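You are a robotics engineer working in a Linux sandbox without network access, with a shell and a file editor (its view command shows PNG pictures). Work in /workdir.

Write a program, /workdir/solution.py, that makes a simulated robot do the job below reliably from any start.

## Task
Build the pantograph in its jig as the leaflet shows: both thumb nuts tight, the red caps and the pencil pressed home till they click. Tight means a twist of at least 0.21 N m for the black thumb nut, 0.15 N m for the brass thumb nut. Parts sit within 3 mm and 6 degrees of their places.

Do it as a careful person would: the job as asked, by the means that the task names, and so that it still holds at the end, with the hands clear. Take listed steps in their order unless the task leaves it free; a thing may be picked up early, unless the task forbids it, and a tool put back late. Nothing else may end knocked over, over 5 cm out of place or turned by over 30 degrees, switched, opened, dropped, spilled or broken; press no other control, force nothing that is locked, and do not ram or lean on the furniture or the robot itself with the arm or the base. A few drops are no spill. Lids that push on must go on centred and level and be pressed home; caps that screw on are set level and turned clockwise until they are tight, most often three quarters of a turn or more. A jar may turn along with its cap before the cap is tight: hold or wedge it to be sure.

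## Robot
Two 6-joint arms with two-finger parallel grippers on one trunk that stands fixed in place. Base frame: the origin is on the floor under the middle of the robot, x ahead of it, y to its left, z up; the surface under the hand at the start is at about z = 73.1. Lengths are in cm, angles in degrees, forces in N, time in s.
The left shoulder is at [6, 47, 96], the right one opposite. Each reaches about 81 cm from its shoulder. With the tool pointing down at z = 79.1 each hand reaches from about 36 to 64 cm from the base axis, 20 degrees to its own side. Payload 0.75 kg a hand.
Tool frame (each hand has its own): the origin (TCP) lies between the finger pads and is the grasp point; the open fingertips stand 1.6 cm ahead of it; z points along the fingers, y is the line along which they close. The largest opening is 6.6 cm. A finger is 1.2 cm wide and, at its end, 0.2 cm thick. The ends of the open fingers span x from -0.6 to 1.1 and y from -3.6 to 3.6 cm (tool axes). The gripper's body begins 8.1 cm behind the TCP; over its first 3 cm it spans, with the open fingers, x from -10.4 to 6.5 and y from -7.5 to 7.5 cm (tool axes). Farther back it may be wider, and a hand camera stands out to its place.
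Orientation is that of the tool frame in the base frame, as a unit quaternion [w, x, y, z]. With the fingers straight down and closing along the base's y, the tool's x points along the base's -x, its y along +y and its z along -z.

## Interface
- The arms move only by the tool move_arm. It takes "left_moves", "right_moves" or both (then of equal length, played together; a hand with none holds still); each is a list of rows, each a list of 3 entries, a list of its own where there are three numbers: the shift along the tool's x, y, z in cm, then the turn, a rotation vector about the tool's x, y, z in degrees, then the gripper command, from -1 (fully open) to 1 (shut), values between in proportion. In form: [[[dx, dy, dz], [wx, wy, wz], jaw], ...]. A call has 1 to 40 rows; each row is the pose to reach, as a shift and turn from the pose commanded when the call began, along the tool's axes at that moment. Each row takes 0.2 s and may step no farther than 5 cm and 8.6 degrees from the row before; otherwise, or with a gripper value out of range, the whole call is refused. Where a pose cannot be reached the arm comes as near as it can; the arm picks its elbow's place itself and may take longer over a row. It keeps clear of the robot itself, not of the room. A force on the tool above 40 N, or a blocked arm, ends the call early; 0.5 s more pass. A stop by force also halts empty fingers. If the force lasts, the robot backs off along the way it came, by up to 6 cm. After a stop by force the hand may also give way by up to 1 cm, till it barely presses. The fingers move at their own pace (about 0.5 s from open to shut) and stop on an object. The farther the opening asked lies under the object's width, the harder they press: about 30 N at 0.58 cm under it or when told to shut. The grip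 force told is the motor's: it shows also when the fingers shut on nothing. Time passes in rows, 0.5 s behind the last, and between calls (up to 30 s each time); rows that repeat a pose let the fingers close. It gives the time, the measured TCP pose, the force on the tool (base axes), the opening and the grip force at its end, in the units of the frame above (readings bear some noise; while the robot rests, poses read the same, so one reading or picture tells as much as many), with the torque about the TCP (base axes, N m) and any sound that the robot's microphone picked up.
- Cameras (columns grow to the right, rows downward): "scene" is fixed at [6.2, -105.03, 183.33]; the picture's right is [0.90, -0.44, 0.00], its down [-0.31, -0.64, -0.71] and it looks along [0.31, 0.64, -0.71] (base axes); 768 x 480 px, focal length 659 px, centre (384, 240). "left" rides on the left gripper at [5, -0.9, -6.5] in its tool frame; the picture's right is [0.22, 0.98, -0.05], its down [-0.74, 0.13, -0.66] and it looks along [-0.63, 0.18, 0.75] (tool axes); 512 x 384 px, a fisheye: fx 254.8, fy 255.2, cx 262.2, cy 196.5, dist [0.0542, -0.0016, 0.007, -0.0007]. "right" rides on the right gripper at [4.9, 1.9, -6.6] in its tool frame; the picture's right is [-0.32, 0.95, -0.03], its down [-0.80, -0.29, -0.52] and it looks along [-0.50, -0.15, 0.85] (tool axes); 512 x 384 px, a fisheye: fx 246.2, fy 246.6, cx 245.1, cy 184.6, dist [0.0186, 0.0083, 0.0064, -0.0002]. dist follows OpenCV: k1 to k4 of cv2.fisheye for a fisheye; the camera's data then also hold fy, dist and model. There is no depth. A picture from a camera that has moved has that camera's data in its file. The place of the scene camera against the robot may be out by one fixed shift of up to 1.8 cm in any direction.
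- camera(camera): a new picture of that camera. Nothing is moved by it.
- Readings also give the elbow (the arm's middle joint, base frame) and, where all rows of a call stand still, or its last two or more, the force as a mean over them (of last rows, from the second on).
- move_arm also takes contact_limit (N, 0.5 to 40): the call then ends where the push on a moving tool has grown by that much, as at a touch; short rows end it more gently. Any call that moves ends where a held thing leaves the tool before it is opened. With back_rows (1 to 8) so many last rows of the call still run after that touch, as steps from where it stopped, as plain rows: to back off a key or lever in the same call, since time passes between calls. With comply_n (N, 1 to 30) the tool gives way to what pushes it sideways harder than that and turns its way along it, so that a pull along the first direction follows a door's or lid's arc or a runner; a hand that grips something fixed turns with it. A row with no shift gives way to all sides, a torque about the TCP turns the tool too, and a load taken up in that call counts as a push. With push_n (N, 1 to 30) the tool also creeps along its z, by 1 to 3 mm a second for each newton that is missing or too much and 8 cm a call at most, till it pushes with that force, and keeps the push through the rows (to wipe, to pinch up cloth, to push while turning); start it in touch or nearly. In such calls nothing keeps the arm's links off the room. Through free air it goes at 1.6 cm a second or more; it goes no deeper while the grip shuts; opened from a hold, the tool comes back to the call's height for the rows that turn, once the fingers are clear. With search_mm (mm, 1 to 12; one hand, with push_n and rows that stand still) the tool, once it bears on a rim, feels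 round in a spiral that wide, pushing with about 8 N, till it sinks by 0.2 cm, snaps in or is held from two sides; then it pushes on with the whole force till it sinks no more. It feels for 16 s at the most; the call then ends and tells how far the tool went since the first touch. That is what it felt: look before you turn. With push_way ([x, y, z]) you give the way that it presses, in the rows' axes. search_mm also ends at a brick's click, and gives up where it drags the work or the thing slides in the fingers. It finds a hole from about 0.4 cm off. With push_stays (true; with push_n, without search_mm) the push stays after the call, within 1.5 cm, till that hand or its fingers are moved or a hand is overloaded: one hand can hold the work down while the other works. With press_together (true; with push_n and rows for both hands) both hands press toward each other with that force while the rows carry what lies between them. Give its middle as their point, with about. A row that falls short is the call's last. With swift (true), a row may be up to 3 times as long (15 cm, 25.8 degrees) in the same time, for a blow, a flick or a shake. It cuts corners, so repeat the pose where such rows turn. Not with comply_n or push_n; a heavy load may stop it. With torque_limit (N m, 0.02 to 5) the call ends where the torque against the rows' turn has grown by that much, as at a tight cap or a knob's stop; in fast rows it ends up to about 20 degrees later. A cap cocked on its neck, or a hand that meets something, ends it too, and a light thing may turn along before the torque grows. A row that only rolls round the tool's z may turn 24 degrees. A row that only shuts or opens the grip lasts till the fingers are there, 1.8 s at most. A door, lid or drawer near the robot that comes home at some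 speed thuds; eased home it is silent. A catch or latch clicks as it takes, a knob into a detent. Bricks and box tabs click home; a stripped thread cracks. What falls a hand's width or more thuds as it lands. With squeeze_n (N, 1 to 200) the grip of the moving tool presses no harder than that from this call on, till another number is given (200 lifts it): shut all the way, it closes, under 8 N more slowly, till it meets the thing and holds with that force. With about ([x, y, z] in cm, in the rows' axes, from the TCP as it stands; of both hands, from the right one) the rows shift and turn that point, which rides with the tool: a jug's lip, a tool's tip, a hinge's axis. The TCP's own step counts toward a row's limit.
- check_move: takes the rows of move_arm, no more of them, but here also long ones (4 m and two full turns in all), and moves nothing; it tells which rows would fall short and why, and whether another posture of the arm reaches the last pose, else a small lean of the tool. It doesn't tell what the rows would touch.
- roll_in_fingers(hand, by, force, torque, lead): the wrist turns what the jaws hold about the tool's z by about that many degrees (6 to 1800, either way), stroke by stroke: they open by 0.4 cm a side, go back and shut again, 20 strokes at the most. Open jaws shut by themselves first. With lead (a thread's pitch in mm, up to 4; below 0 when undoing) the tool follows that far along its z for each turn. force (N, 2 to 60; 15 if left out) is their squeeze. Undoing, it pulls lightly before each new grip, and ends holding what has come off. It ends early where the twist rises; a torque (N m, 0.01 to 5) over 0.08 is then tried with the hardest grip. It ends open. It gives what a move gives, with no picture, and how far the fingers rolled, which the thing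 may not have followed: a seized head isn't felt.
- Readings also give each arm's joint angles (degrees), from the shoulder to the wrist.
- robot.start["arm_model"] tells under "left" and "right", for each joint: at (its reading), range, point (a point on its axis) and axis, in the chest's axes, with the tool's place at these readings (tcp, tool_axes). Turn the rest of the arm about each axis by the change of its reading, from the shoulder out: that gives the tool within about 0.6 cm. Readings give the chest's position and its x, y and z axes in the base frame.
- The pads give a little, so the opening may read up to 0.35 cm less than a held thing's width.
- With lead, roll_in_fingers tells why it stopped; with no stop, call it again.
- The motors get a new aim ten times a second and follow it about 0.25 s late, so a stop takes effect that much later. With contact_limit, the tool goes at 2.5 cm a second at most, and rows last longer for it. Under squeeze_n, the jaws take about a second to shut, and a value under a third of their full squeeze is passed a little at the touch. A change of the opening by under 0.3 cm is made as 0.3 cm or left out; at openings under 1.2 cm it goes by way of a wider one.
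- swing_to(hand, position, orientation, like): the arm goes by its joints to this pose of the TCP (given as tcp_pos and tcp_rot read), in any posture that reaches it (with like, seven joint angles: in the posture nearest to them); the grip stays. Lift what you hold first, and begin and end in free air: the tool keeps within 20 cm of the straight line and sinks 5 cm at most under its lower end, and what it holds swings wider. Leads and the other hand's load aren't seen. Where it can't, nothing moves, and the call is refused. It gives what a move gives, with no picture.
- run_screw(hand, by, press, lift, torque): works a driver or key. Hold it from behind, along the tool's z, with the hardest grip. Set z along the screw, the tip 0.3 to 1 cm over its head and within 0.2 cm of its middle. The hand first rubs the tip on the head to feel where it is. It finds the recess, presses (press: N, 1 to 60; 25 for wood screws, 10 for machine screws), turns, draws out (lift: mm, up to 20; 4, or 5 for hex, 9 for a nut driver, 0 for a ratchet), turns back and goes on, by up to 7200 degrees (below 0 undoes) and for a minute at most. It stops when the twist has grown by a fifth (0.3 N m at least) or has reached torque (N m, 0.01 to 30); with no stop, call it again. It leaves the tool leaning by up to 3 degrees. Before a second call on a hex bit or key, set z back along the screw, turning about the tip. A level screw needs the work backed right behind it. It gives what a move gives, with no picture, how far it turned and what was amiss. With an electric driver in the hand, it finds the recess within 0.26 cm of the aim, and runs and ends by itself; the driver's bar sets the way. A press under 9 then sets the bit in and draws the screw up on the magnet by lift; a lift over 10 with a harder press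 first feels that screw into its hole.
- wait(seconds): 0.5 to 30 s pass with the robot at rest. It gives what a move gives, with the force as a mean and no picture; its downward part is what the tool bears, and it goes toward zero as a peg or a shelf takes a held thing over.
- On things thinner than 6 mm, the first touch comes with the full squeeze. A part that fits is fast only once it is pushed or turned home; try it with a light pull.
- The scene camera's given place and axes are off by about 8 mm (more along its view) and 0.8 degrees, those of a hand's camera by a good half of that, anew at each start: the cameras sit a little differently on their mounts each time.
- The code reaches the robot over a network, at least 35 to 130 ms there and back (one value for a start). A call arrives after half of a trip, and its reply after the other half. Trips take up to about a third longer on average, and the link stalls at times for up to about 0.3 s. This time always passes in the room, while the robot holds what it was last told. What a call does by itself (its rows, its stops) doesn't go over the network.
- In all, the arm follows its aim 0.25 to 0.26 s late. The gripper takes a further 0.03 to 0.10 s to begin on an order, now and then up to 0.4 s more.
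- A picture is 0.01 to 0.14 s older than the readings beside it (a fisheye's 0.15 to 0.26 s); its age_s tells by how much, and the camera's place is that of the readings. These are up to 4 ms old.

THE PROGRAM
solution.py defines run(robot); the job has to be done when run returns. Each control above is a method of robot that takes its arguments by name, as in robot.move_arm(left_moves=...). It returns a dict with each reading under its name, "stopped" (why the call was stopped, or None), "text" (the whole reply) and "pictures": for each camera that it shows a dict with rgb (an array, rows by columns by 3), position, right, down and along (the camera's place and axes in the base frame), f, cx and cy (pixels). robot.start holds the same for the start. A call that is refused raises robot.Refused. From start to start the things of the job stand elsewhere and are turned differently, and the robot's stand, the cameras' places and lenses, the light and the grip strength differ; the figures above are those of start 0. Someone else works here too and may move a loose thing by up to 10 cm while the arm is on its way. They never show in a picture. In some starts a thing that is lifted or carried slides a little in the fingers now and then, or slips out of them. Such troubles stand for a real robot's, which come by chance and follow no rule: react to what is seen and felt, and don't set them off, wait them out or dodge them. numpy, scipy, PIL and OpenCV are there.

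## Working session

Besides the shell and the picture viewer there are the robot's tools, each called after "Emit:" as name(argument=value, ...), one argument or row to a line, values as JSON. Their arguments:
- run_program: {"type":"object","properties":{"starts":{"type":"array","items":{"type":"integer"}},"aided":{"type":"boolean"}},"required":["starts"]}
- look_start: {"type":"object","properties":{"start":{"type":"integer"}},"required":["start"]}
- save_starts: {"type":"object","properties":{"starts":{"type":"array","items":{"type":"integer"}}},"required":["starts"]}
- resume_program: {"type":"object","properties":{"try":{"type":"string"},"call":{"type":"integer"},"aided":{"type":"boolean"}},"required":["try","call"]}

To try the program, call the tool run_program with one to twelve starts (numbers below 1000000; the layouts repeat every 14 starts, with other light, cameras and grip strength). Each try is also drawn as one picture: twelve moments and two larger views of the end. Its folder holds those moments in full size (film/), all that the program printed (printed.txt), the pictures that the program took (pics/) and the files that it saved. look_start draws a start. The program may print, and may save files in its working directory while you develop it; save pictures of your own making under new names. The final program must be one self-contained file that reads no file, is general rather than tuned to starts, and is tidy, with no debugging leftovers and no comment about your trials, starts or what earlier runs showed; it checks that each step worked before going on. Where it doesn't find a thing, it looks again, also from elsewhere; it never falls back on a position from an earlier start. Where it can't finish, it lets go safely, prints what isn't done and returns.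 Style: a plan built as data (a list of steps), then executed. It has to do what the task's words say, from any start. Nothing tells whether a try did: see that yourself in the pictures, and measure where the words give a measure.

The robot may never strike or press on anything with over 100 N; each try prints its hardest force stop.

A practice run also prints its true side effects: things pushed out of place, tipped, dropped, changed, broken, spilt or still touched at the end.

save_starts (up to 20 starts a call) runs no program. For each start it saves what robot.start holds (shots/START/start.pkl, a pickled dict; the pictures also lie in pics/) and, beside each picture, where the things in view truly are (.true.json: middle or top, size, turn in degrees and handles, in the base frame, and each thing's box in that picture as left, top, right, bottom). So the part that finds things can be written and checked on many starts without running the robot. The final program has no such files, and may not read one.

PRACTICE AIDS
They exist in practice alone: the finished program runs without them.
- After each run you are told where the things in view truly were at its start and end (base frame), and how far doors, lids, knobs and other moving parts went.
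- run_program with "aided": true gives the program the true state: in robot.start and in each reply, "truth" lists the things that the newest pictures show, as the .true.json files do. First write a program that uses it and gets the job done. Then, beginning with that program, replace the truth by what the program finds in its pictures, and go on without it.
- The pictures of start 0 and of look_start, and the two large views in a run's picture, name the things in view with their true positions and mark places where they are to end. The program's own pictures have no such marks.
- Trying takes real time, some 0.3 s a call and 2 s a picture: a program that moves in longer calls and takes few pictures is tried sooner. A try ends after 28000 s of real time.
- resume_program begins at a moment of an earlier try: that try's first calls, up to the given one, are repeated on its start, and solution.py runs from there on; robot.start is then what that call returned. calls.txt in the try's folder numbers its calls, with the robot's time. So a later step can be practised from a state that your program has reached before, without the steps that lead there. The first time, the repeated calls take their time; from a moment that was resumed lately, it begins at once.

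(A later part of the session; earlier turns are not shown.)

```bash
cd /workdir && cat src/00_head.py src/10_geometry.py src/40_arm.py
```

```text
"""Builds the pantograph in its jig.

The jig doubles as a calibration target: a few hand-camera pictures of it give
each arm's joint offsets and camera mount.  From then on every part is found,
and followed in the fingers, by fitting the edges of a small solid model to the
pictures.  PLAN lists the leaflet's steps; each one is carried out and checked.

Lengths are in cm and joint angles in degrees; poses are 4 x 4 matrices.
"""
import itertools
from collections import namedtuple

import cv2
import numpy as np
from scipy.optimize import least_squares
from scipy.spatial import ConvexHull, cKDTree
from scipy.spatial.transform import Rotation


class Failed(Exception):
    """A step, or a part of one, did not work."""


# ---------------------------------------------------------------- geometry

X, Y, Z = np.eye(3)


def pose(place=(0, 0, 0), axes=np.eye(3)):
    place, axes = np.asarray(place, float), np.asarray(axes)
    T = np.zeros(np.broadcast_shapes(place.shape[:-1], axes.shape[:-2]) + (4, 4))
    T[..., :3, :3], T[..., :3, 3], T[..., 3, 3] = axes, place, 1
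    return T


def turn(axis, degrees):
    """The pose(s) turned about coordinate axis 0, 1 or 2."""
    a = np.radians(degrees)
    T = np.broadcast_to(np.eye(4), np.shape(a) + (4, 4)).copy()
    i, j = (axis + 1) % 3, (axis + 2) % 3
    T[..., i, i] = T[..., j, j] = np.cos(a)
    T[..., j, i], T[..., i, j] = np.sin(a), -np.sin(a)
    return T


def inv(T):
    R = np.swapaxes(T[..., :3, :3], -1, -2)
    return pose(-(R @ T[..., :3, 3:])[..., 0], R)


def apply(T, points):
    points = np.asarray(points, float)
    if points.ndim == 1:
        return T[..., :3, :3] @ points + T[..., :3, 3]
    return points @ np.swapaxes(T[..., :3, :3], -1, -2) + T[..., None, :3, 3]


def length(v):
    return np.linalg.norm(v, axis=-1)


def unit(v):
    return v / np.maximum(length(v), 1e-12)[..., None]


def nudge(T, step):
    """T shifted by step[:3] and turned about its own origin by step[3:] (radians)."""
    step = np.asarray(step, float)
    return pose(T[:3, 3] + step[:3], cv2.Rodrigues(step[3:])[0] @ T[:3, :3])


def about(axis):
    """The step that only turns."""
    return np.r_[0, 0, 0, axis]


def difference(A, B):
    """The step that nudges B to A."""
    spin = Rotation.from_matrix(A[:3, :3] @ B[:3, :3].T).as_rotvec()
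    return np.r_[A[:3, 3] - B[:3, 3], spin]


def raised(T, by):
    return pose(np.multiply.outer(by, Z)) @ T


def bearing(v):
    return np.degrees(np.arctan2(v[..., 1], v[..., 0]))


def tilt(T):
    return np.degrees(np.arccos(np.clip(T[..., 2, 2], -1, 1)))


def wrap(angle, period=360):
    return (angle + period / 2) % period - period / 2


# -------------------------------------------------------------- kinematics

SHOULDER = {"left": np.array([6, 47, 96.]), "right": np.array([6, -47, 96.])}
JOINT_SIGN = {"left": np.array([-1, 1, 1, -1, 1, -1.]), "right": np.ones(6)}
JOINT_AXIS = (2, 1, 1, 2, 1, 2)
LINKS = pose([(0, 0, 0), (6, 0, 30), (0, 0, 20), (0, 0, 10), (0, 0, 7), (0, 0, 12.96)])
UPPER_ARM, FOREARM, HAND = np.hypot(6, 30), 30., 19.96
CRANK = np.degrees(np.arctan2(6, 30))
LOWEST = np.array([-175, -85, 2, -175, -105, -175.])
HIGHEST = np.array([175, 70, 178, 175, 126, 175.])


def links(side, q):
    """The frames at the far ends of the six links; the last is the tool's."""
    T, frames = pose(SHOULDER[side]), []
    for j, axis in enumerate(JOINT_AXIS):
        T = T @ turn(axis, q[..., j]) @ LINKS[j]
        frames.append(T)
    return frames


def forward(side, q):
    return links(side, np.asarray(q, float))[-1]


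def jacobian(side, q, point=None):
    """The step (see nudge) of a point that rides on the tool, per degree of each joint."""
    frames = links(side, q)
    point = frames[-1][:3, 3] if point is None else point
    axes = np.array([T[:3, axis] for T, axis in zip(frames, JOINT_AXIS)])
    hubs = np.array([SHOULDER[side]] + [T[:3, 3] for T in frames[:-1]])
    return np.radians(np.c_[np.cross(axes, point - hubs), axes].T)


def inverse(side, T):
    """Joint angles for the tool pose(s), elbow up; NaN where the arm is too short."""
    wrist = T[..., :3, 3] - HAND * T[..., :3, 2] - SHOULDER[side]
    span = length(wrist)
    with np.errstate(invalid="ignore"):
        at_shoulder = np.arccos((UPPER_ARM**2 + span**2 - FOREARM**2) / (2 * UPPER_ARM * span))
        at_elbow = np.arccos((UPPER_ARM**2 + FOREARM**2 - span**2) / (2 * UPPER_ARM * FOREARM))
    q0 = bearing(wrist)
    q1 = np.degrees(np.arccos(wrist[..., 2] / span) - at_shoulder) - CRANK
    q2 = 180 - np.degrees(at_elbow) + CRANK
    rest = turn(1, -q1 - q2) @ turn(2, -q0) @ T
    q3 = wrap(bearing(rest[..., :3, 2]), 180)
    rest = turn(2, -q3) @ rest
    q4 = np.degrees(np.arctan2(rest[..., 0, 2], rest[..., 2, 2]))
    q5 = np.degrees(np.arctan2(rest[..., 1, 0], rest[..., 1, 1]))
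    return np.stack([q0, q1, q2, q3, q4, q5], -1)


def rolled_over(q):
    """The joint angles that give the same pose with the wrist bent the other way."""
    return wrap(q * (1, 1, 1, 1, -1, 1) + (0, 0, 0, 180, 0, 180))


def read_joints(side, reply):
    """The joint readings, made finer by the reading of the tool's pose."""
    q = np.delete(reply[side + "_joint angles"], 2) * JOINT_SIGN[side]
    axes = Rotation.from_quat(np.roll(reply[side + "_tcp_rot"], -1)).as_matrix()
    gap = difference(pose(reply[side + "_tcp_pos"], axes), forward(side, q))
    weight = np.repeat([1 / .008, 1 / .0006], 3)
    J = jacobian(side, q) * weight[:, None]
    return q + np.linalg.solve(J.T @ J + np.eye(6) / .03**2, J.T @ (gap * weight))


# -------------------------------------------------------------------- arms

OPEN, STRIDE = 6.6, 4.8                          # the widest opening and the longest row
SLOT = 1.3                                       # how much wider than a part the fingers open round it
PARKED = np.array([0, -25, 115, 0, 75, 0.])
DROOP = np.array([0, 0, .26, 0, .1, 0])          # reading less aim, in the middle of the friction
FRICTION = np.array([.11, 0, .5, .1, .3, .12])
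STIFFNESS = np.array([.75, 3.1, 4.5, 1.36, 2, .18])    # N m per degree


def nodding(q):
    """The step that turns the tool in the arm's plane."""
    return about(turn(2, q[0])[:3, 1])


def solve(side, q, T, grip=np.eye(4), give=None):
    """Joint angles near q that bring `grip`, a frame on the tool, as near as can be to T.

    With `give`, a unit step, the shoulder keeps still, and the tool strays that way to make up for it.
    """
    start, q = q, np.array(q, float)
    weight, drag = np.diag([1, 1, 1, 6, 6, 6.]), np.array([.003, .003, .003, .015, .003, .003])**2
    if give is not None:
        weight -= .867 * weight @ np.outer(give, give)
        drag[1] = 900
    for _ in range(8):
        now = forward(side, q) @ grip
        J, gap = weight @ jacobian(side, q, now[:3, 3]), weight @ difference(T, now)
        step = np.linalg.solve(J.T @ J + np.diag(drag + .004 * length(gap[:3])),
                               J.T @ gap + drag * (start - q))
        q += step
        if np.abs(step).max() < .01:
            break
    return q


class Arm:
    """One arm.  Joint angles are the true ones, that is, readings plus calibrated offsets."""

    def __init__(self, robot, side):
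        self.robot, self.side, self.other = robot, side, None
        self.offsets = np.zeros(6)
        self.base = np.eye(4)            # from the arm's own frame to the common one
        self.sag = {-1: 3.4, 1: .3}      # the shoulder's lag when it lifts and when it lowers
        self.trim = np.zeros(6)
        self.opening = OPEN
        self.held, self.grip = None, np.eye(4)
        self.heard = ""
        self.note(robot.start)
        self.aim, self.adrift = self.reading, True
        picture = robot.start["pictures"][side]
        axes = Rotation.from_matrix(np.array([picture[k] for k in ("right", "down", "along")]).T)
        self.mount = inv(self.tool) @ pose(picture["position"], axes.as_matrix())
        self.white = None

    def note(self, reply):
        self.reply, self.reading = reply, read_joints(self.side, reply)
        self.width, self.force = reply[self.side + "_grip_width"], np.array(reply[self.side + "_force"])
        self.heard += "".join(line for line in reply["text"].splitlines() if line.startswith("heard"))
        if self.held:
            self.held.T = self.tool @ self.grip

    def order(self, control, **arguments):
        """Calls a control of the robot.  The idle arm may shift meanwhile, and a stop resets both arms' aims."""
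        reply = control(**arguments)
        stopped = bool(reply["stopped"]) or "measured one" in reply["text"]
        for arm in self, self.other:
            arm.note(reply)
            if stopped:
                arm.aim, arm.adrift = arm.reading, True
        return not stopped

    @property
    def q(self):
        return self.reading + self.offsets

    @property
    def tool(self):
        return self.tool_at(self.q)

    @property
    def twist(self):
        """The torque with which the hand turns clockwise about its own axis."""
        return -np.dot(self.reply[self.side + "_ft_torque"], forward(self.side, self.reading)[:3, 2])

    def tool_at(self, q):
        return self.base @ forward(self.side, q)

    def joints_for(self, T):
        return inverse(self.side, inv(self.base) @ T)

    def near(self, q, T, **how):
        return solve(self.side, q, inv(self.base) @ T, **how)

    def outward(self, T):
        """Level axes with x from the shoulder towards T."""
        return turn(2, bearing(T[:3, 3] - SHOULDER[self.side]))[:3, :3]

    def reaches(self, q):
        readings = q - self.offsets
        return ((readings > LOWEST + 3) & (readings < HIGHEST - (3, 0, 3, 3, 3, 3))).all(-1)

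    def bodies(self, q, width):
        """The solids of the arm's far end, fingers first, with their poses at the joint angles."""
        frames = links(self.side, q)
        tool = self.base @ frames[5]
        jaws = [pose(sign * Y * width / 2, np.diag([1, sign, 1])) for sign in (1, -1)]
        return [(FINGER, tool @ jaw) for jaw in jaws] + [(PALM, tool), (LOWER_ARM, self.base @ frames[3])]

    def shift(self, q, by):
        """Joint angles from q on that move the tool along a straight line."""
        T, path, count = self.tool_at(q), [q], int(np.ceil(length(by) / 2))
        for k in range(count):
            path.append(self.near(path[-1], pose(by * ((k + 1) / count)**1.3) @ T))
        return path

    def load(self, q):
        """The weight's moment about the shoulder; about 1 at the jig."""
        frames = links(self.side, q)
        out = [length(frames[k][..., :2, 3] - SHOULDER[self.side][:2]) for k in (1, 3, 5)]
        return np.maximum(.3, (.45 * out[0] + .41 * out[1] + .14 * out[2]) / 43.5)

    def swing(self, aim):
        """Aims at joint readings outright, which also tells exactly what the command is."""
        T = forward(self.side, aim)
        if self.order(self.robot.swing_to, hand=self.side, position=T[:3, 3].tolist(),
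                      orientation=np.roll(Rotation.from_matrix(T[:3, :3]).as_quat(), 1).tolist(),
                      like=np.insert(aim * JOINT_SIGN[self.side], 2, 0).tolist()):
            self.aim, self.adrift = aim, False

    def play(self, aims, **options):
        """Sends joint aims as rows; returns False if the robot stopped the call."""
        rows, aims, width = [self.aim], list(np.clip(aims, LOWEST, HIGHEST - .05)), self.width
        while aims:
            step = difference(forward(self.side, aims[0]), forward(self.side, rows[-1]))
            count = int(max(length(step[:3]), 34 * length(step[3:])) / STRIDE) + 1
            if count > 1:
                aims[:1] = np.linspace(rows[-1], aims[0], count + 1)[1:]
            else:
                rows.append(aims.pop(0))
        for first in range(1, len(rows), 40):
            batch = np.array(rows[first:first + 40])
            steps = inv(forward(self.side, self.aim)) @ forward(self.side, batch)
            spins = Rotation.from_matrix(steps[:, :3, :3]).as_rotvec(degrees=True)
            jaw = float(np.clip(1 - 2 * self.opening / OPEN, -1, 1))
            moves = [[step[:3, 3].tolist(), spin.tolist(), jaw] for step, spin in zip(steps, spins)]
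            if not self.order(self.robot.move_arm, **{self.side + "_moves": moves}, **options):
                if self.held and "left the tool" in self.reply["text"]:
                    part, self.held = self.held, None
                    part.astray = True
                    self.fingers(width + SLOT)
                    raise Failed(f"the {part.name} slipped from the fingers")
                return False
            self.aim = batch[-1]
            self.adrift |= "out of reach" in self.reply["text"]
        return True

    def follow(self, path, rest=0, learn=True, **options):
        """Moves along joint angles, one to a row, aiming past them by the joints' friction."""
        path = np.array([self.q, *path])
        moves = np.diff(path, axis=0)
        ways, way = [], np.zeros(6)
        for move in [moves[0], *moves]:
            way = np.clip(way + move / (.3 * FRICTION + .02), -1, 1)
            ways.append(way)
        ways, load = np.array(ways), self.load(path)
        lag = DROOP - FRICTION * ways
        lag[:, 1] = load * np.interp(ways[:, 1], (-1, 1), (self.sag[-1], self.sag[1]))
        aims = path - self.offsets - lag + self.trim
        if abs(aims[0, 1] - self.aim[1]) < .5 or len(path) == 2:
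            aims = aims[1:]
        done = self.play([*aims] + [aims[-1]] * rest, **options)
        if done and learn and abs(way[1]) == 1 and abs(path[-1, 1] - path[max(0, len(path) - 5), 1]) > 1:
            sag = (self.reading[1] - self.aim[1]) / load[-1]
            self.sag[way[1]] += np.clip(.3 * (sag - self.sag[way[1]]), -.3, .3)
        return done

    def glide(self, q, rest=0):
        self.trim[:] = 0
        return self.follow(between(self.q, q), rest)

    def creep(self, T, grip, pace=.4, give=None):
        """Takes `grip` straight to T while its friction holds the shoulder; returns the aimed angles."""
        start, path = self.tool @ grip, [self.q]
        give = nodding(self.q) if give is None else give
        gap = difference(T, start)
        count = int(max(length(gap[:3]), 4 * length(gap[3:])) / pace) + 1
        for k in range(count):
            path.append(self.near(path[-1], nudge(start, gap * (k + 1) / count), grip=grip, give=give))
        self.follow(path[1:])
        return path[-1]

    def settle(self, T, grip, across, upright=.12, tries=6, points=np.zeros((1, 3)), give=None):
        """Creeps through free air till the points of `grip` are that near to their places."""
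        for _ in range(tries):
            miss = self.creep(T, grip, give=give) - self.q
            self.trim += np.clip(.35 * miss, -.15, .15) * (1, 0, 1, 1, 1, 1)
            gaps = apply(self.tool @ grip, points) - apply(T, points)
            if length(gaps[:, :2]).max() < across and abs(gaps[:, 2].mean()) < upright:
                return True
        return False

    def bear(self, path, down, outs=0, aside=0, **options):
        """Presses `grip`, which is in touch, down, outwards and aside with about these forces along a path."""
        T = forward(self.side, path[0]) @ self.grip
        forces = (np.outer(outs, X) + aside * Y - down * Z) @ self.outward(T).T
        torques = forces @ np.degrees(jacobian(self.side, path[0], T[:3, 3])[:3]) / 100
        lag = DROOP - FRICTION * (0, 0, 1, 0, 0, 0)
        lag[1] = self.load(path[0]) * (.65 * self.sag[1] + .35 * self.sag[-1])
        return self.play(path - self.offsets - lag + self.trim + torques / STIFFNESS, **options)

    def ease(self):
        """Stops bearing down."""
        if not self.adrift:
            self.follow([self.q], rest=1)

    def withdraw(self):
        self.creep(raised(self.tool, 2.5), np.eye(4))

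    def arc(self, T, grip, pace):
        """Joint angles that turn `grip` about the vertical through T, as far as a still shoulder allows."""
        heading, path, leans = bearing((self.tool @ grip)[:3, 0]), [self.q], [90]
        while True:
            q = self.near(path[-1], pose(T[:3, 3]) @ turn(2, heading + pace * len(path)), grip=grip,
                          give=self.hinge(path[-1], grip))
            leans.append(tilt(self.tool_at(q) @ grip))
            if abs(q[5]) > max(166, abs(path[-1][5])) or leans[-1] > max(4, leans[-2]):
                return path[1:] or path
            path.append(q)

    def hinge(self, q, grip):
        """How the tool gives as it turns `grip`; a leaning tool rocks on its pads."""
        return about(forward(self.side, q)[:3, 1]) if tilt(grip) < 177 else nodding(q)

    def fingers(self, opening, **options):
        self.opening = min(opening, OPEN)
        self.play([self.aim] * 2, **options)


def between(a, b):
    """Joint angles from after a up to b, in steps that make an easy pace."""
    span = np.abs(b - a)
    count = int(max(span[:3].max() / 3, span[3:5].max() / 6, span[5] / 7.5)) + 1
    return np.linspace(a, b, count + 1)[1:]
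```

```bash
cd /workdir && cat src/60_cell.py src/70_planner.py
```

```text
# --------------------------------------------------- moving about, and finding

KIT = {"right": ["red cap"] * 3 + ["pencil stand", "pencil", "brass thumb nut", "tracer stand", "tracer pin",
                                   "black thumb nut", "anchor block"] + ["pivot pin"] * 3,
       "left": ["pencil bar", "anchor bar", "short bar", "short bar"]}
AMPLE = 3.                               # clearances are not told apart beyond this
DETOURS = [(0, 0), (2.5, 0), (5, 0), (2.5, 7), (8, 0), (6, 7), (2.5, 15), (12, 0), (9, 15), (17, 0),
           (5, 25), (13, 25), (24, 10)]      # how far a way rises, and how far it is drawn in


def resting(across, yaw, height=.04, tip=.01):
    """The slack of a thing that lies on a level top."""
    return np.diag([across, across, height, tip, tip, yaw])


class Cell(Rig):
    """All that is known about the things on the table, and how to get round among them."""

    def __init__(self, robot):
        super().__init__(robot)
        self.parts, self.stands, self.walls, self.trays = [], [], [], {}
        self.random = np.random.default_rng(0)

    def things(self, *skip):
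        """What stands on the table at a known place."""
        every = [self.jig, *self.trays.values(), *self.stands, *self.parts]
        return [thing for thing in every if thing.T is not None and thing not in skip]

    def around(self, thing):
        """What might hide a part of the thing."""
        return [other for other in self.things(thing) if other not in self.trays.values()
                and length(other.middle - thing.middle) < other.solid.radius + thing.solid.radius + 5]

    def ground(self, spots):
        """The points of the table, the trays, the jig's plate or the linkage at the given x and y."""
        spots = np.c_[spots[:, :2], np.full(len(spots), self.table + .1)]
        level = np.full(len(spots), self.table)
        slabs = [(slab, 0) for slab in (self.jig, *self.trays.values())]
        slabs += [(bar, BAR * self.scale) for bar in self.parts if bar.built and bar.name.endswith("bar")]
        for slab, top in slabs:
            planes = slab.solid.planes[0]
            under = apply(inv(slab.T), spots) * (1, 1, 0) + (top - .1) * Z
            on = (under @ planes[:, :3].T + planes[:, 3]).max(1) < 0
            level[on] = np.maximum(level[on], slab.T[2, 3] + top)
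        return np.c_[spots[:, :2], level]

    # ---- keeping clear

    def gaps(self, bodies, things, floor=0.):
        """For each pose of the (solid, poses) bodies, their distance from the table and the things."""
        gaps = np.full(len(bodies[0][1]), AMPLE)
        clouds = [apply(thing.T, thing.solid.cloud) for thing in things]
        for solid, poses in bodies:
            corners = apply(poses, solid.corners)
            low, high = corners.min(1) - AMPLE, corners.max(1) + AMPLE
            gaps = np.minimum(gaps, corners[..., 2].min(1) - self.table - floor)
            for thing, cloud in zip(things, clouds):
                near = np.flatnonzero((gaps > 0) & ((low < cloud.max(0)) & (high > cloud.min(0))).all(1))
                for i in np.array_split(near, len(near) // 200 + 1) if len(near) else ():
                    first = thing.solid.distance(apply(inv(thing.T), corners[i])).min(1)
                    close = cloud[((cloud > low[i].min(0)) & (cloud < high[i].max(0))).all(1)]
                    second = solid.distance(apply(inv(poses[i]), close)).min(1, initial=AMPLE)
                    gaps[i] = np.minimum(gaps[i], np.minimum(first, second))
        return gaps

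    def clearance(self, arm, q, things, floor=0.):
        """How far the arm and its load keep from the things at each row of joint angles."""
        bodies = arm.bodies(q, max(arm.width, arm.opening))
        if arm.held:
            bodies.append((arm.held.solid, arm.tool_at(q) @ arm.grip))
        return self.gaps(bodies, things, floor)

    def obstacles(self, arm):
        return self.things(arm.held) + self.walls + self.limbs(arm.other)

    def way_to(self, arm, q):
        """Joint angles that go up, across as low and far out as is clear, and down to q; with their clearance."""
        ends, ways = np.array([arm.q, q]), []
        heights = arm.tool_at(ends)[:, 2, 3]
        for rise, back in DETOURS:
            up, down = (arm.shift(end, Z * max(heights.min() + rise - z, least))
                        for end, z, least in zip(ends, heights, (0, 1.5)))
            for leg in up, down:
                out = (arm.tool_at(leg[-1])[:3, 3] - SHOULDER[arm.side]) * (1, 1, 0)
                leg += arm.shift(leg[-1], -unit(out) * np.clip(length(out) - 38, 0, back))[1:]
            path = np.array([*up, *between(up[-1], down[-1]), *down[-2::-1]])
            spots = arm.tool_at(path)[:, :2, 3]
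            aloft = (length(spots - spots[0]) > .6) & (length(spots - spots[-1]) > .6)
            across = np.zeros(len(path), bool)
            across[len(up) - 1:len(path) - len(down) + 1] = aloft.any() or np.abs(q - arm.q).max() > 12
            gap = min(self.clearance(arm, path[aloft | across], self.things(arm.held)).min(initial=AMPLE),
                      self.clearance(arm, path[across], self.walls).min(initial=AMPLE),
                      self.clearance(arm, path[1:], self.limbs(arm.other), -np.inf).min())
            ways.append((gap, path[1:]))
            if gap > 2:
                break
        return max(ways, key=lambda way: way[0])

    def travel(self, arm, q, rest=1, first=False):
        """Goes to q by a clear way; if this arm comes `first`, the other makes room for it."""
        if self.parked(arm):
            arm.swing(arm.aim)
        if arm.adrift:
            arm.follow(arm.shift(arm.q, 4 * Z)[1:])
            arm.swing(arm.aim)
        gap, path = self.way_to(arm, q)
        if gap < 2 and first and not arm.other.held:
            self.park(arm.other)
            gap, path = self.way_to(arm, q)
        if gap < .8:
            raise Failed(f"the {arm.side} arm finds no clear way")
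        arm.trim[:] = 0
        if not arm.follow(path, rest):
            raise Failed(f"the {arm.side} arm was stopped on its way")

    def parked(self, arm):
        return np.abs(arm.q - PARKED)[:3].max() < 6

    def park(self, arm):
        if not self.parked(arm):
            self.travel(arm, PARKED, rest=0)

    # ---- looking

    def viewpoint(self, arm, points, distance, taken, floor=0., skip=()):
        """A clear posture that shows the points, not too flatly, from elsewhere than the camera poses taken."""
        target = points.mean(0)
        q = self.facing(arm, target, *self.random.uniform(
            (distance, -80, -25, -100), (distance + 12, 80, 70, 100), (1500, 4)).T)
        q = q[arm.reaches(q) & (q[:, 4] > 8) & (q[:, 2] > 28) & (np.abs(q[:, 5]) < 120)]
        tools = arm.tool_at(q)
        eyes = (tools @ arm.mount)[:, :3, 3]
        worth = distance / length(eyes - target) - np.abs(q - arm.q).max(1) / 600
        worth -= np.maximum(0, np.ptp(points[:, :2], axis=0).max()**.5 / 8 - unit(eyes - target)[:, 2]) * 2
        if taken:
            worth += length(np.cross(unit(eyes - target)[:, None], unit(np.array(taken)[:, :3, 3] - target))).min(1)
        lowest = np.minimum(apply(tools, PALM.corners)[..., 2].min(1), tools[:, 2, 3] - 2)
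        order = [i for i in np.argsort(-worth) if lowest[i] > self.table + floor]
        blockers = [thing for thing in self.things(*skip) + self.limbs(arm.other)
                    if length(thing.middle - target) < thing.solid.radius + 12]
        sway = [Thing("limb", limb.solid, raised(limb.T, by)) for limb in self.limbs(arm.other) for by in (-3, 4)]
        best, most = None, -np.inf
        for first in range(0, len(order), 40):
            batch = np.array(order[first:first + 40])
            if worth[batch[0]] < most + .25:
                break
            for i in batch[self.clearance(arm, q[batch], self.obstacles(arm) + sway) > 2.6]:
                fingers = [Thing("limb", *body) for body in arm.bodies(q[i], arm.opening)[:2]]
                hidden = np.any([thing.hides(eyes[i], points) for thing in blockers + fingers], 0).mean()
                if worth[i] - 1.5 * hidden > most and self.way_to(arm, q[i])[0] > 1.5:
                    best, most = q[i], worth[i] - 1.5 * hidden
        if best is None:
            raise Failed(f"the {arm.side} hand finds no place to look from")
        return best

    def look(self, arm, points, distance, count, views=(), **how):
        """The given views and so many new ones."""
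        views = list(views)
        for _ in range(count):
            self.travel(arm, self.viewpoint(arm, points, distance, [view.T for view in views], **how), rest=2)
            views.append(self.picture(arm))
        return views

    def confirm(self, views, thing, least=.55):
        """Fits the thing within its slack; if the views don't bear that out, leaves it as it was."""
        before, others, solid = thing.T, self.around(thing), thing.solid
        for last in (False, False, True):
            for view in views:
                view.T = view.reckoned
            fit(views, [thing], others, [grope(views, thing, others)])
            if last or not thing.name.endswith("bar") or thing.match < .25:
                break
            # A bar's long edges fit anywhere along it, so its holes and ends are sought by themselves.
            slid = thing.T @ pose(np.outer(np.r_[0:8:.1, -8:0:.1], X))
            scores = edge_score(views, solid, slid, 0, within=.85 * self.scale) + colour_score(views, solid, slid)
            if scores.max() < scores[0] + .08:
                break
            thing.T = slid[scores.argmax()]
        if thing.match > least and thing.seen > 12:
            return True
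        thing.T = before
        return False

    def find_tray(self, views, side):
        """Outlines the blue tray that the views show, with the rails that run across it."""
        grid = np.stack(np.meshgrid(np.arange(20, 100, .25), np.arange(-80, 80, .25)), -1)
        spots = np.c_[grid.reshape(-1, 2), np.full(grid.size // 2, self.table + BOARD * self.scale)]
        blue, count = 0, 1e-6
        for view in views:
            at, shown = view.index(view.project(spots))
            blue, count = blue + shown * (likeness(view.tint[at], COLOURS["board"]) > .4), count + shown
        blue = (blue / count > .5) & (self.jig.solid.distance(apply(inv(self.jig.T), spots)) > .5)
        blue &= (spots[:, 1] > self.jig.T[1, 3]) == (side == "left")
        mask = cv2.morphologyEx(np.uint8(blue).reshape(grid.shape[:2]), cv2.MORPH_OPEN, np.ones((4, 4)))
        _, labels = cv2.connectedComponents(cv2.dilate(mask, np.ones((15, 15))))
        sizes = np.bincount(labels[mask > 0], minlength=1)
        if sizes.max() < 500:
            return None
        inside = grid[(labels == sizes.argmax()) & (mask > 0)]
        middle, (long, wide), angle = cv2.minAreaRect(np.float32(inside))
        if long < wide:
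            long, wide, angle = wide, long, angle + 90
        T = pose((*middle, spots[0, 2])) @ turn(2, angle)
        pieces = [("board", box(long / 2, wide / 2, (-BOARD * self.scale, 0)))]
        filled, stops = np.histogram((inside - middle) @ T[:2, 0], np.arange(1.5 - long / 2, long / 2 - 1.5, .3))
        if side == "left":
            ends = stops[np.flatnonzero(np.diff(np.r_[0, filled < .3 * np.median(filled), 0]))]
            pieces += [("tube", box(span, wide / 2, (0, (RAIL - BOARD) * self.scale)))
                       for span in ends.reshape(-1, 2)]
        self.trays[side] = Thing("tray", Solid(pieces), T)
        return self.trays[side]

    def candidates(self, views, solid, stances, centre, reach, count):
        """The poses round the centre at which the views show most of the solid's colours and edges."""
        step = .3 if solid.radius < 6 else .6
        offsets = np.stack(np.meshgrid(*[np.arange(-reach, reach, step)] * 2), -1).reshape(-1, 2)
        spots = self.ground(centre[:2] + offsets[length(offsets) < reach])
        tints, found = np.unique(solid.inner_tints, axis=0)[:, None], []
        for view in views:
            view.dull(self.ground(view.on_level(self.table + .3))[:, 2] == self.table, "table")
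        for stance in stances:
            cores, shows = spots + apply(stance, solid.balance)[2] * Z, 0
            for view in views:
                at, shown = view.index(view.project(cores))
                shows = shows + likeness(view.tint[at], tints).max(0) * view.odd[at] * shown
            for part in set(self.things()) & set(self.parts):
                shows *= part.solid.distance(apply(inv(part.T), cores)) > .15
            likely = np.argsort(-shows)[:min(2000, 60 + (shows > .3 * shows.max()).sum())]
            for heading in solid.headings(stance, min(20, 45 / solid.radius)):
                poses = pose(spots[likely]) @ heading
                found.append((colour_score(views, solid, poses), poses))
        enough = .6 * max(scores.max() for scores, _ in found)
        for scores, poses in found:
            tiles = np.where(scores > enough, np.floor(poses[:, :2, 3] / 6) @ (1, 100), np.nan)
            for tile in np.unique(tiles[scores > enough]):
                scores[tiles == tile] += 2.5 * edge_score(views, solid, poses[tiles == tile], 1)
        scores, poses = map(np.concatenate, zip(*found))
        marks, chosen = apply(poses, np.array([solid.middle, solid.middle + Z])), []
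        for _ in range(count):
            k = scores.argmax()
            chosen.append(poses[k])
            scores[length(marks - marks[k]).max(1) < max(.8, solid.radius / 6)] = 0
        return chosen

    def search(self, views, thing, centre, reach, misses, upright=False):
        """Seeks a thing round the centre, the less choosy the more often it was missed; returns whether it is found."""
        solid, thing.T, thing.sought = thing.solid, None, centre
        stances = [pose(POINTED.get(thing.name, 0) * self.scale * Z)] + solid.stances[1:] * (not upright)
        if thing.name.endswith("bar"):
            ways = [(RAIL - BOARD, 0)] + [(0, 0), (DECK + BAR, 0), (1, 90), (1.9, 90)] * (not upright)
            stances = [raised(turn(0, roll), high * self.scale) for high, roll in ways]
        if thing.name == "pencil" and misses:
            stances += [turn(1, lean) @ pose(-solid.high * Z * (lean > 90)) for lean in (35, 50, 65, 115, 130)]
        best, most = None, .6 if thing in self.stands or thing.name in POINTED else .72 - .045 * misses
        for T in self.candidates(views, solid, stances, centre, reach, 3 + 2 * len(stances)):
            for spin in (0, 180) if thing.name == "pencil bar" else (0,):
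                trial = Thing(thing.name, solid, T @ turn(2, spin))
                trial.slack = resting(.25, .5 / solid.radius, .08, .04 if thing.name == "pencil" else .01)
                if thing.name.endswith("bar"):
                    trial.slack[2:5] *= 1 if upright else 3
                    if self.confirm(views, trial, .25):
                        trial.slack /= 2
                if self.confirm(views, trial, .35) and not self.clashes(trial):
                    worth = trial.match + .3 * colour_score(views, solid, trial.T)
                    if thing.name == "pencil bar":
                        sleeve = self.detail(views, trial, lambda p: p[:, 2] > 1)[2].mean()
                        if sleeve < .45 and not upright:
                            sleeve, trial.T = .45, trial.T @ pose(BAR * self.scale * Z) @ turn(0, 180)
                        worth += sleeve - .55
                    if worth > most:
                        best, most = trial, worth
            if most > 1.05:
                break
        if best:
            thing.T, thing.match = best.T, best.match
            if thing.name == "anchor bar" and self.bore(views, thing, 1) > self.bore(views, thing, -1):
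                thing.T = thing.T @ turn(2, 180)
            if thing.name == "red cap":
                thing.T = max(thing.T, thing.T @ pose(solid.high * Z) @ turn(0, 180),
                              key=lambda T: self.hollow(views, T))
        thing.astray = not best
        return bool(best)

    def clashes(self, thing):
        """Whether the thing would take up the room of a known part."""
        inside = apply(thing.T, thing.solid.inner)
        return any((part.solid.distance(apply(inv(part.T), inside)) < 0).mean() > .25
                   for part in self.parts if part.T is not None)

    def hollow(self, views, T):
        """What speaks for a dark hole in the underside of a cap at T, or, below zero, against it."""
        evidence = 0
        for view in views:
            at, shown = view.index(view.project(lathe((.15, 0), (.55, 0), sides=8) * self.scale, T))
            middle, rim = view.image[at][:, 0].reshape(2, -1) + 4
            facing = -T[:3, 2] @ unit((view.T - T)[:3, 3])
            evidence += shown.all() * max(facing - .25, 0) * (np.log(np.median(rim) / middle.min()) - .12)
        return evidence

    def bore(self, views, bar, end):
        """The radius that the views show for the hole at one end of a long bar."""
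        middle = (end * PITCH * self.scale, 0)
        points, offsets, weights = self.detail(views, bar, lambda p: length(p[:, :2] - middle) < .6)
        return np.average(np.append(length(points[:, :2] - middle) - offsets, .4 * self.scale),
                          weights=np.append(weights, .1))

    def detail(self, views, thing, chosen):
        """The chosen edge points of the thing, with how far outside them the views' edges lie, and how surely."""
        found = [(np.zeros((1, 3)), [0], [0])]
        for view in views:
            edges = view.edges(thing.solid, thing.T, spacing=1)
            edges = Edges(*(column[chosen(edges.points)] for column in edges))
            if len(edges.points):
                offset, weight = view.offsets(view.project(edges.points, thing.T), edges, 1.3)
                pixel = length(apply(thing.T, edges.points) - view.T[:3, 3]) / view.focal[0]
                found.append((edges.points, offset * pixel, weight))
        return [np.concatenate(column) for column in zip(*found)]

    def fence(self):
        """Walls off the robot's platform, and the leaflet's room behind the jig up to the trays."""
        apex = apply(self.jig.T, np.append(STATIONS["apex"], -PLATE) * self.scale)
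        wings = []
        for side, sign in (("left", 1), ("right", -1)):
            width = 22
            if side in self.trays:
                tray = apply(self.trays[side].T, self.trays[side].solid.cloud) - apex
                width = (sign * tray[tray[:, 0] > 6, 1]).min(initial=38) - 1
            wings.append(np.array([(x, y, z) for y in (0, sign * width) for z in (0, 29)
                                   for x in (3.4 - abs(y) / 9 + z / 4, 26)]))
        self.walls = [Thing("platform", PLATFORM, np.eye(4)),
                      Thing("leaflet", Solid([("white", wing) for wing in wings]), pose(apex))]

    def survey(self):
        """Finds the two trays and everything on them."""
        solids = make_parts(self.scale)
        self.fence()
        for arm in self.arms:
            sought = [Thing(name, solids[name], None) for name in KIT[arm.side]]
            for thing in sought:
                (self.stands if thing.name.endswith("stand") else self.parts).append(thing)
            for k, (x, y) in enumerate(((54, 38), (42, 46), (62, 32))):
                centre = np.array([x, y * np.sign(SHOULDER[arm.side][1]), self.table])
                self.travel(arm, self.facing(arm, centre, 40, 0, 15, 0), rest=2)
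                views = [self.picture(arm)]
                for corner in (0, 0), (.5, .4), (-.5, .4), (-.5, -.4), (.5, -.4), None:
                    tray = self.find_tray(views, arm.side)
                    if tray:
                        self.fence()
                        centre = tray.T[:3, 3]
                    if tray and corner:
                        spot = apply(tray.T, np.append(tray.solid.high[:2] * corner, 2))
                        views = self.look(arm, spot[None], 24, 1, views, floor=13)
                if arm.side in self.trays and all([self.search(views, thing, centre, 19 + 4 * k, k, k == 0)
                                                   for thing in sought if thing.T is None]):
                    break
            self.park(arm)


# ------------------------------------------------------------ choosing grasps

HOP = 7.                                 # the cost of setting a part down and taking it anew
Hop = namedtuple("Hop", "arm grasp width to")
# A pose to let a part go in, how far its top then leans away from the arm, and what speaks against it.
Goal = namedtuple("Goal", "T cant cost", defaults=(0, 0))


def canted(arm, goal):
    return nudge(goal.T, about(arm.outward(goal.T)[:, 1] * np.radians(goal.cant)))


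def strain(arm, q, tools):
    """What speaks against postures: a stretched arm moves jerkily, a straight wrist unsteadily."""
    lean = 180 - tilt(tools)
    terms = [(55 - q[..., 2]) / 16, (q[..., 1] - 64) / 5, (15 - q[..., 4]) / 15, (abs(q[..., 3]) - 45) / 25,
             lean / 45, abs(q[..., 5]) / 120, (abs(q[..., 5]) - 150) / 10, abs(tools[..., 2, 1]) * 5]
    cost = sum(np.maximum(term, 0)**2 for term in terms)
    return np.where(arm.reaches(q) & (lean < 75) & (q[..., 4] > -12), cost, np.inf)


def nod(q):
    """By how many radians the tool tips as it rises by a cm with the shoulder still."""
    forearm, wrist = np.radians(q[..., 1] + q[..., 2]), np.radians(np.fmax(abs(q[..., 4]), 5))
    return np.nan_to_num(abs(np.cos(forearm)) / np.sin(wrist) / HAND)


def spun(arm, solid, T):
    """The poses that the solid's symmetry makes the same as T; a round one's start square to the arm."""
    if solid.symmetry == ROUND:
        way = (T[:3, 3] - SHOULDER[arm.side]) * (1, 1, 0) if abs(T[2, 2]) > .85 else Z
        T = T @ turn(2, bearing(T[:3, :3].T @ way))
    return T @ solid.spins


class Planner(Cell):
    """Finds the grasps, and the halts on the table between them, that take a part to its place."""

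    def hindrance(self, arm, q, tools, widths, things):
        """The cost of postures in which the fingers stand open round a part."""
        cost = strain(arm, q, tools)
        for width in np.unique(widths):
            some = (cost < 25) & (widths == width)
            if some.any():
                bodies = arm.bodies(q[some], width + SLOT)
                fingers = self.gaps(bodies[:2] + arm.bodies(q[some], width)[:2], things)
                palm = self.gaps(bodies[2:3], things + self.walls)
                cost[some] += np.where((fingers > .1) & (palm > .3), .25 / np.maximum(fingers, .1)
                                       + 1.2 / np.maximum(palm, .3), np.inf)
        return np.where(cost < 25, cost, np.inf)

    def grasp_costs(self, arm, part, T, things):
        """For each grasp of the part at T, the cost and the tool pose of its best spin."""
        solid = part.solid
        tools = spun(arm, solid, T) @ solid.grasps[:, None]
        q = arm.joints_for(tools)
        cost = self.hindrance(arm, q, tools, solid.widths[:, None], things) + (3 * max(solid.radius - 5, 0) * nod(q))**2
        return cost.min(1) + solid.costs / 2, tools[np.arange(len(cost)), cost.argmin(1)]

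    def halts(self, part, stances=()):
        """Places on the free table before the jig, which both arms reach, to set the part down in."""
        solid, things, goals = part.solid, self.things(part) + self.walls, []
        spots = self.ground(np.array([(x, y) for y in (0, -5, 5, -10, 10) for x in (33, 30, 36)]))
        stays_upright = tilt(part.T) < 20 and part.name != "red cap"
        for stance in stances or solid.stances[part.name in POINTED:1 if stays_upright else None]:
            for heading in solid.headings(stance, 30):
                gaps = self.gaps([(solid, pose(spots) @ heading)], things, floor=-np.inf)
                if gaps.max() > 1.5:
                    goals.append(Goal(pose(spots[gaps.argmax()]) @ heading))
        return goals

    def next_hop(self, part, goals):
        """The first hop of the best route to one of the goals."""
        things, halts = self.things(part), self.halts(part)
        here, tools = zip(*(self.grasp_costs(arm, part, part.T, things) for arm in self.arms))
        costs = np.array([[self.grasp_costs(arm, part, canted(arm, goal), near)[0] for arm in self.arms]
                          for some, near in ((goals, things), (halts, [self.jig])) for goal in some])
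        to_go = np.array([goal.cost for goal in goals] + [np.inf] * len(halts))
        for _ in range(3):
            onward = (costs + to_go[:, None, None]).min(0)
            to_go[len(goals):] = HOP + (costs[len(goals):] + onward).min((1, 2))
        total = np.array(here) + costs + to_go[:, None, None]
        total += self.random.uniform(0, 1.5 * part.setbacks, total.shape[1:])
        if not np.isfinite(total.min()):
            raise Failed(f"no grasp takes the {part.name} to its place")
        to, side, k = np.unravel_index(total.argmin(), total.shape)
        return Hop(self.arms[side], inv(part.T) @ tools[side][k], part.solid.widths[k],
                   halts[to - len(goals)] if to >= len(goals) else None)

    def placing(self, arm, goals):
        """Of the goals, in all the turns that are as good, the one best reached with the part as it is held."""
        poses = np.array([spun(arm, arm.held.solid, canted(arm, goal)) for goal in goals])
        if arm.held.solid.symmetry == ROUND:
            poses = poses @ turn(2, 90 - bearing(arm.grip[1, :3]))
        for short in (0, .2, .4, .8, 1.5):
            tools = pose(-short * arm.outward(goals[0].T)[:, 0]) @ poses @ inv(arm.grip)
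            q = arm.joints_for(tools)
            cost = np.minimum(self.hindrance(arm, q, tools, np.array(arm.width), self.things(arm.held)),
                              strain(arm, q, tools) + 25) + np.array([[goal.cost] for goal in goals])
            if np.isfinite(cost.min()):
                k, spin = np.unravel_index(cost.argmin(), cost.shape)
                return goals[k]._replace(T=goals[k].T @ inv(canted(arm, goals[k])) @ poses[k, spin])
        raise Failed(f"the {arm.held.name} cannot reach its place as it is held")
```

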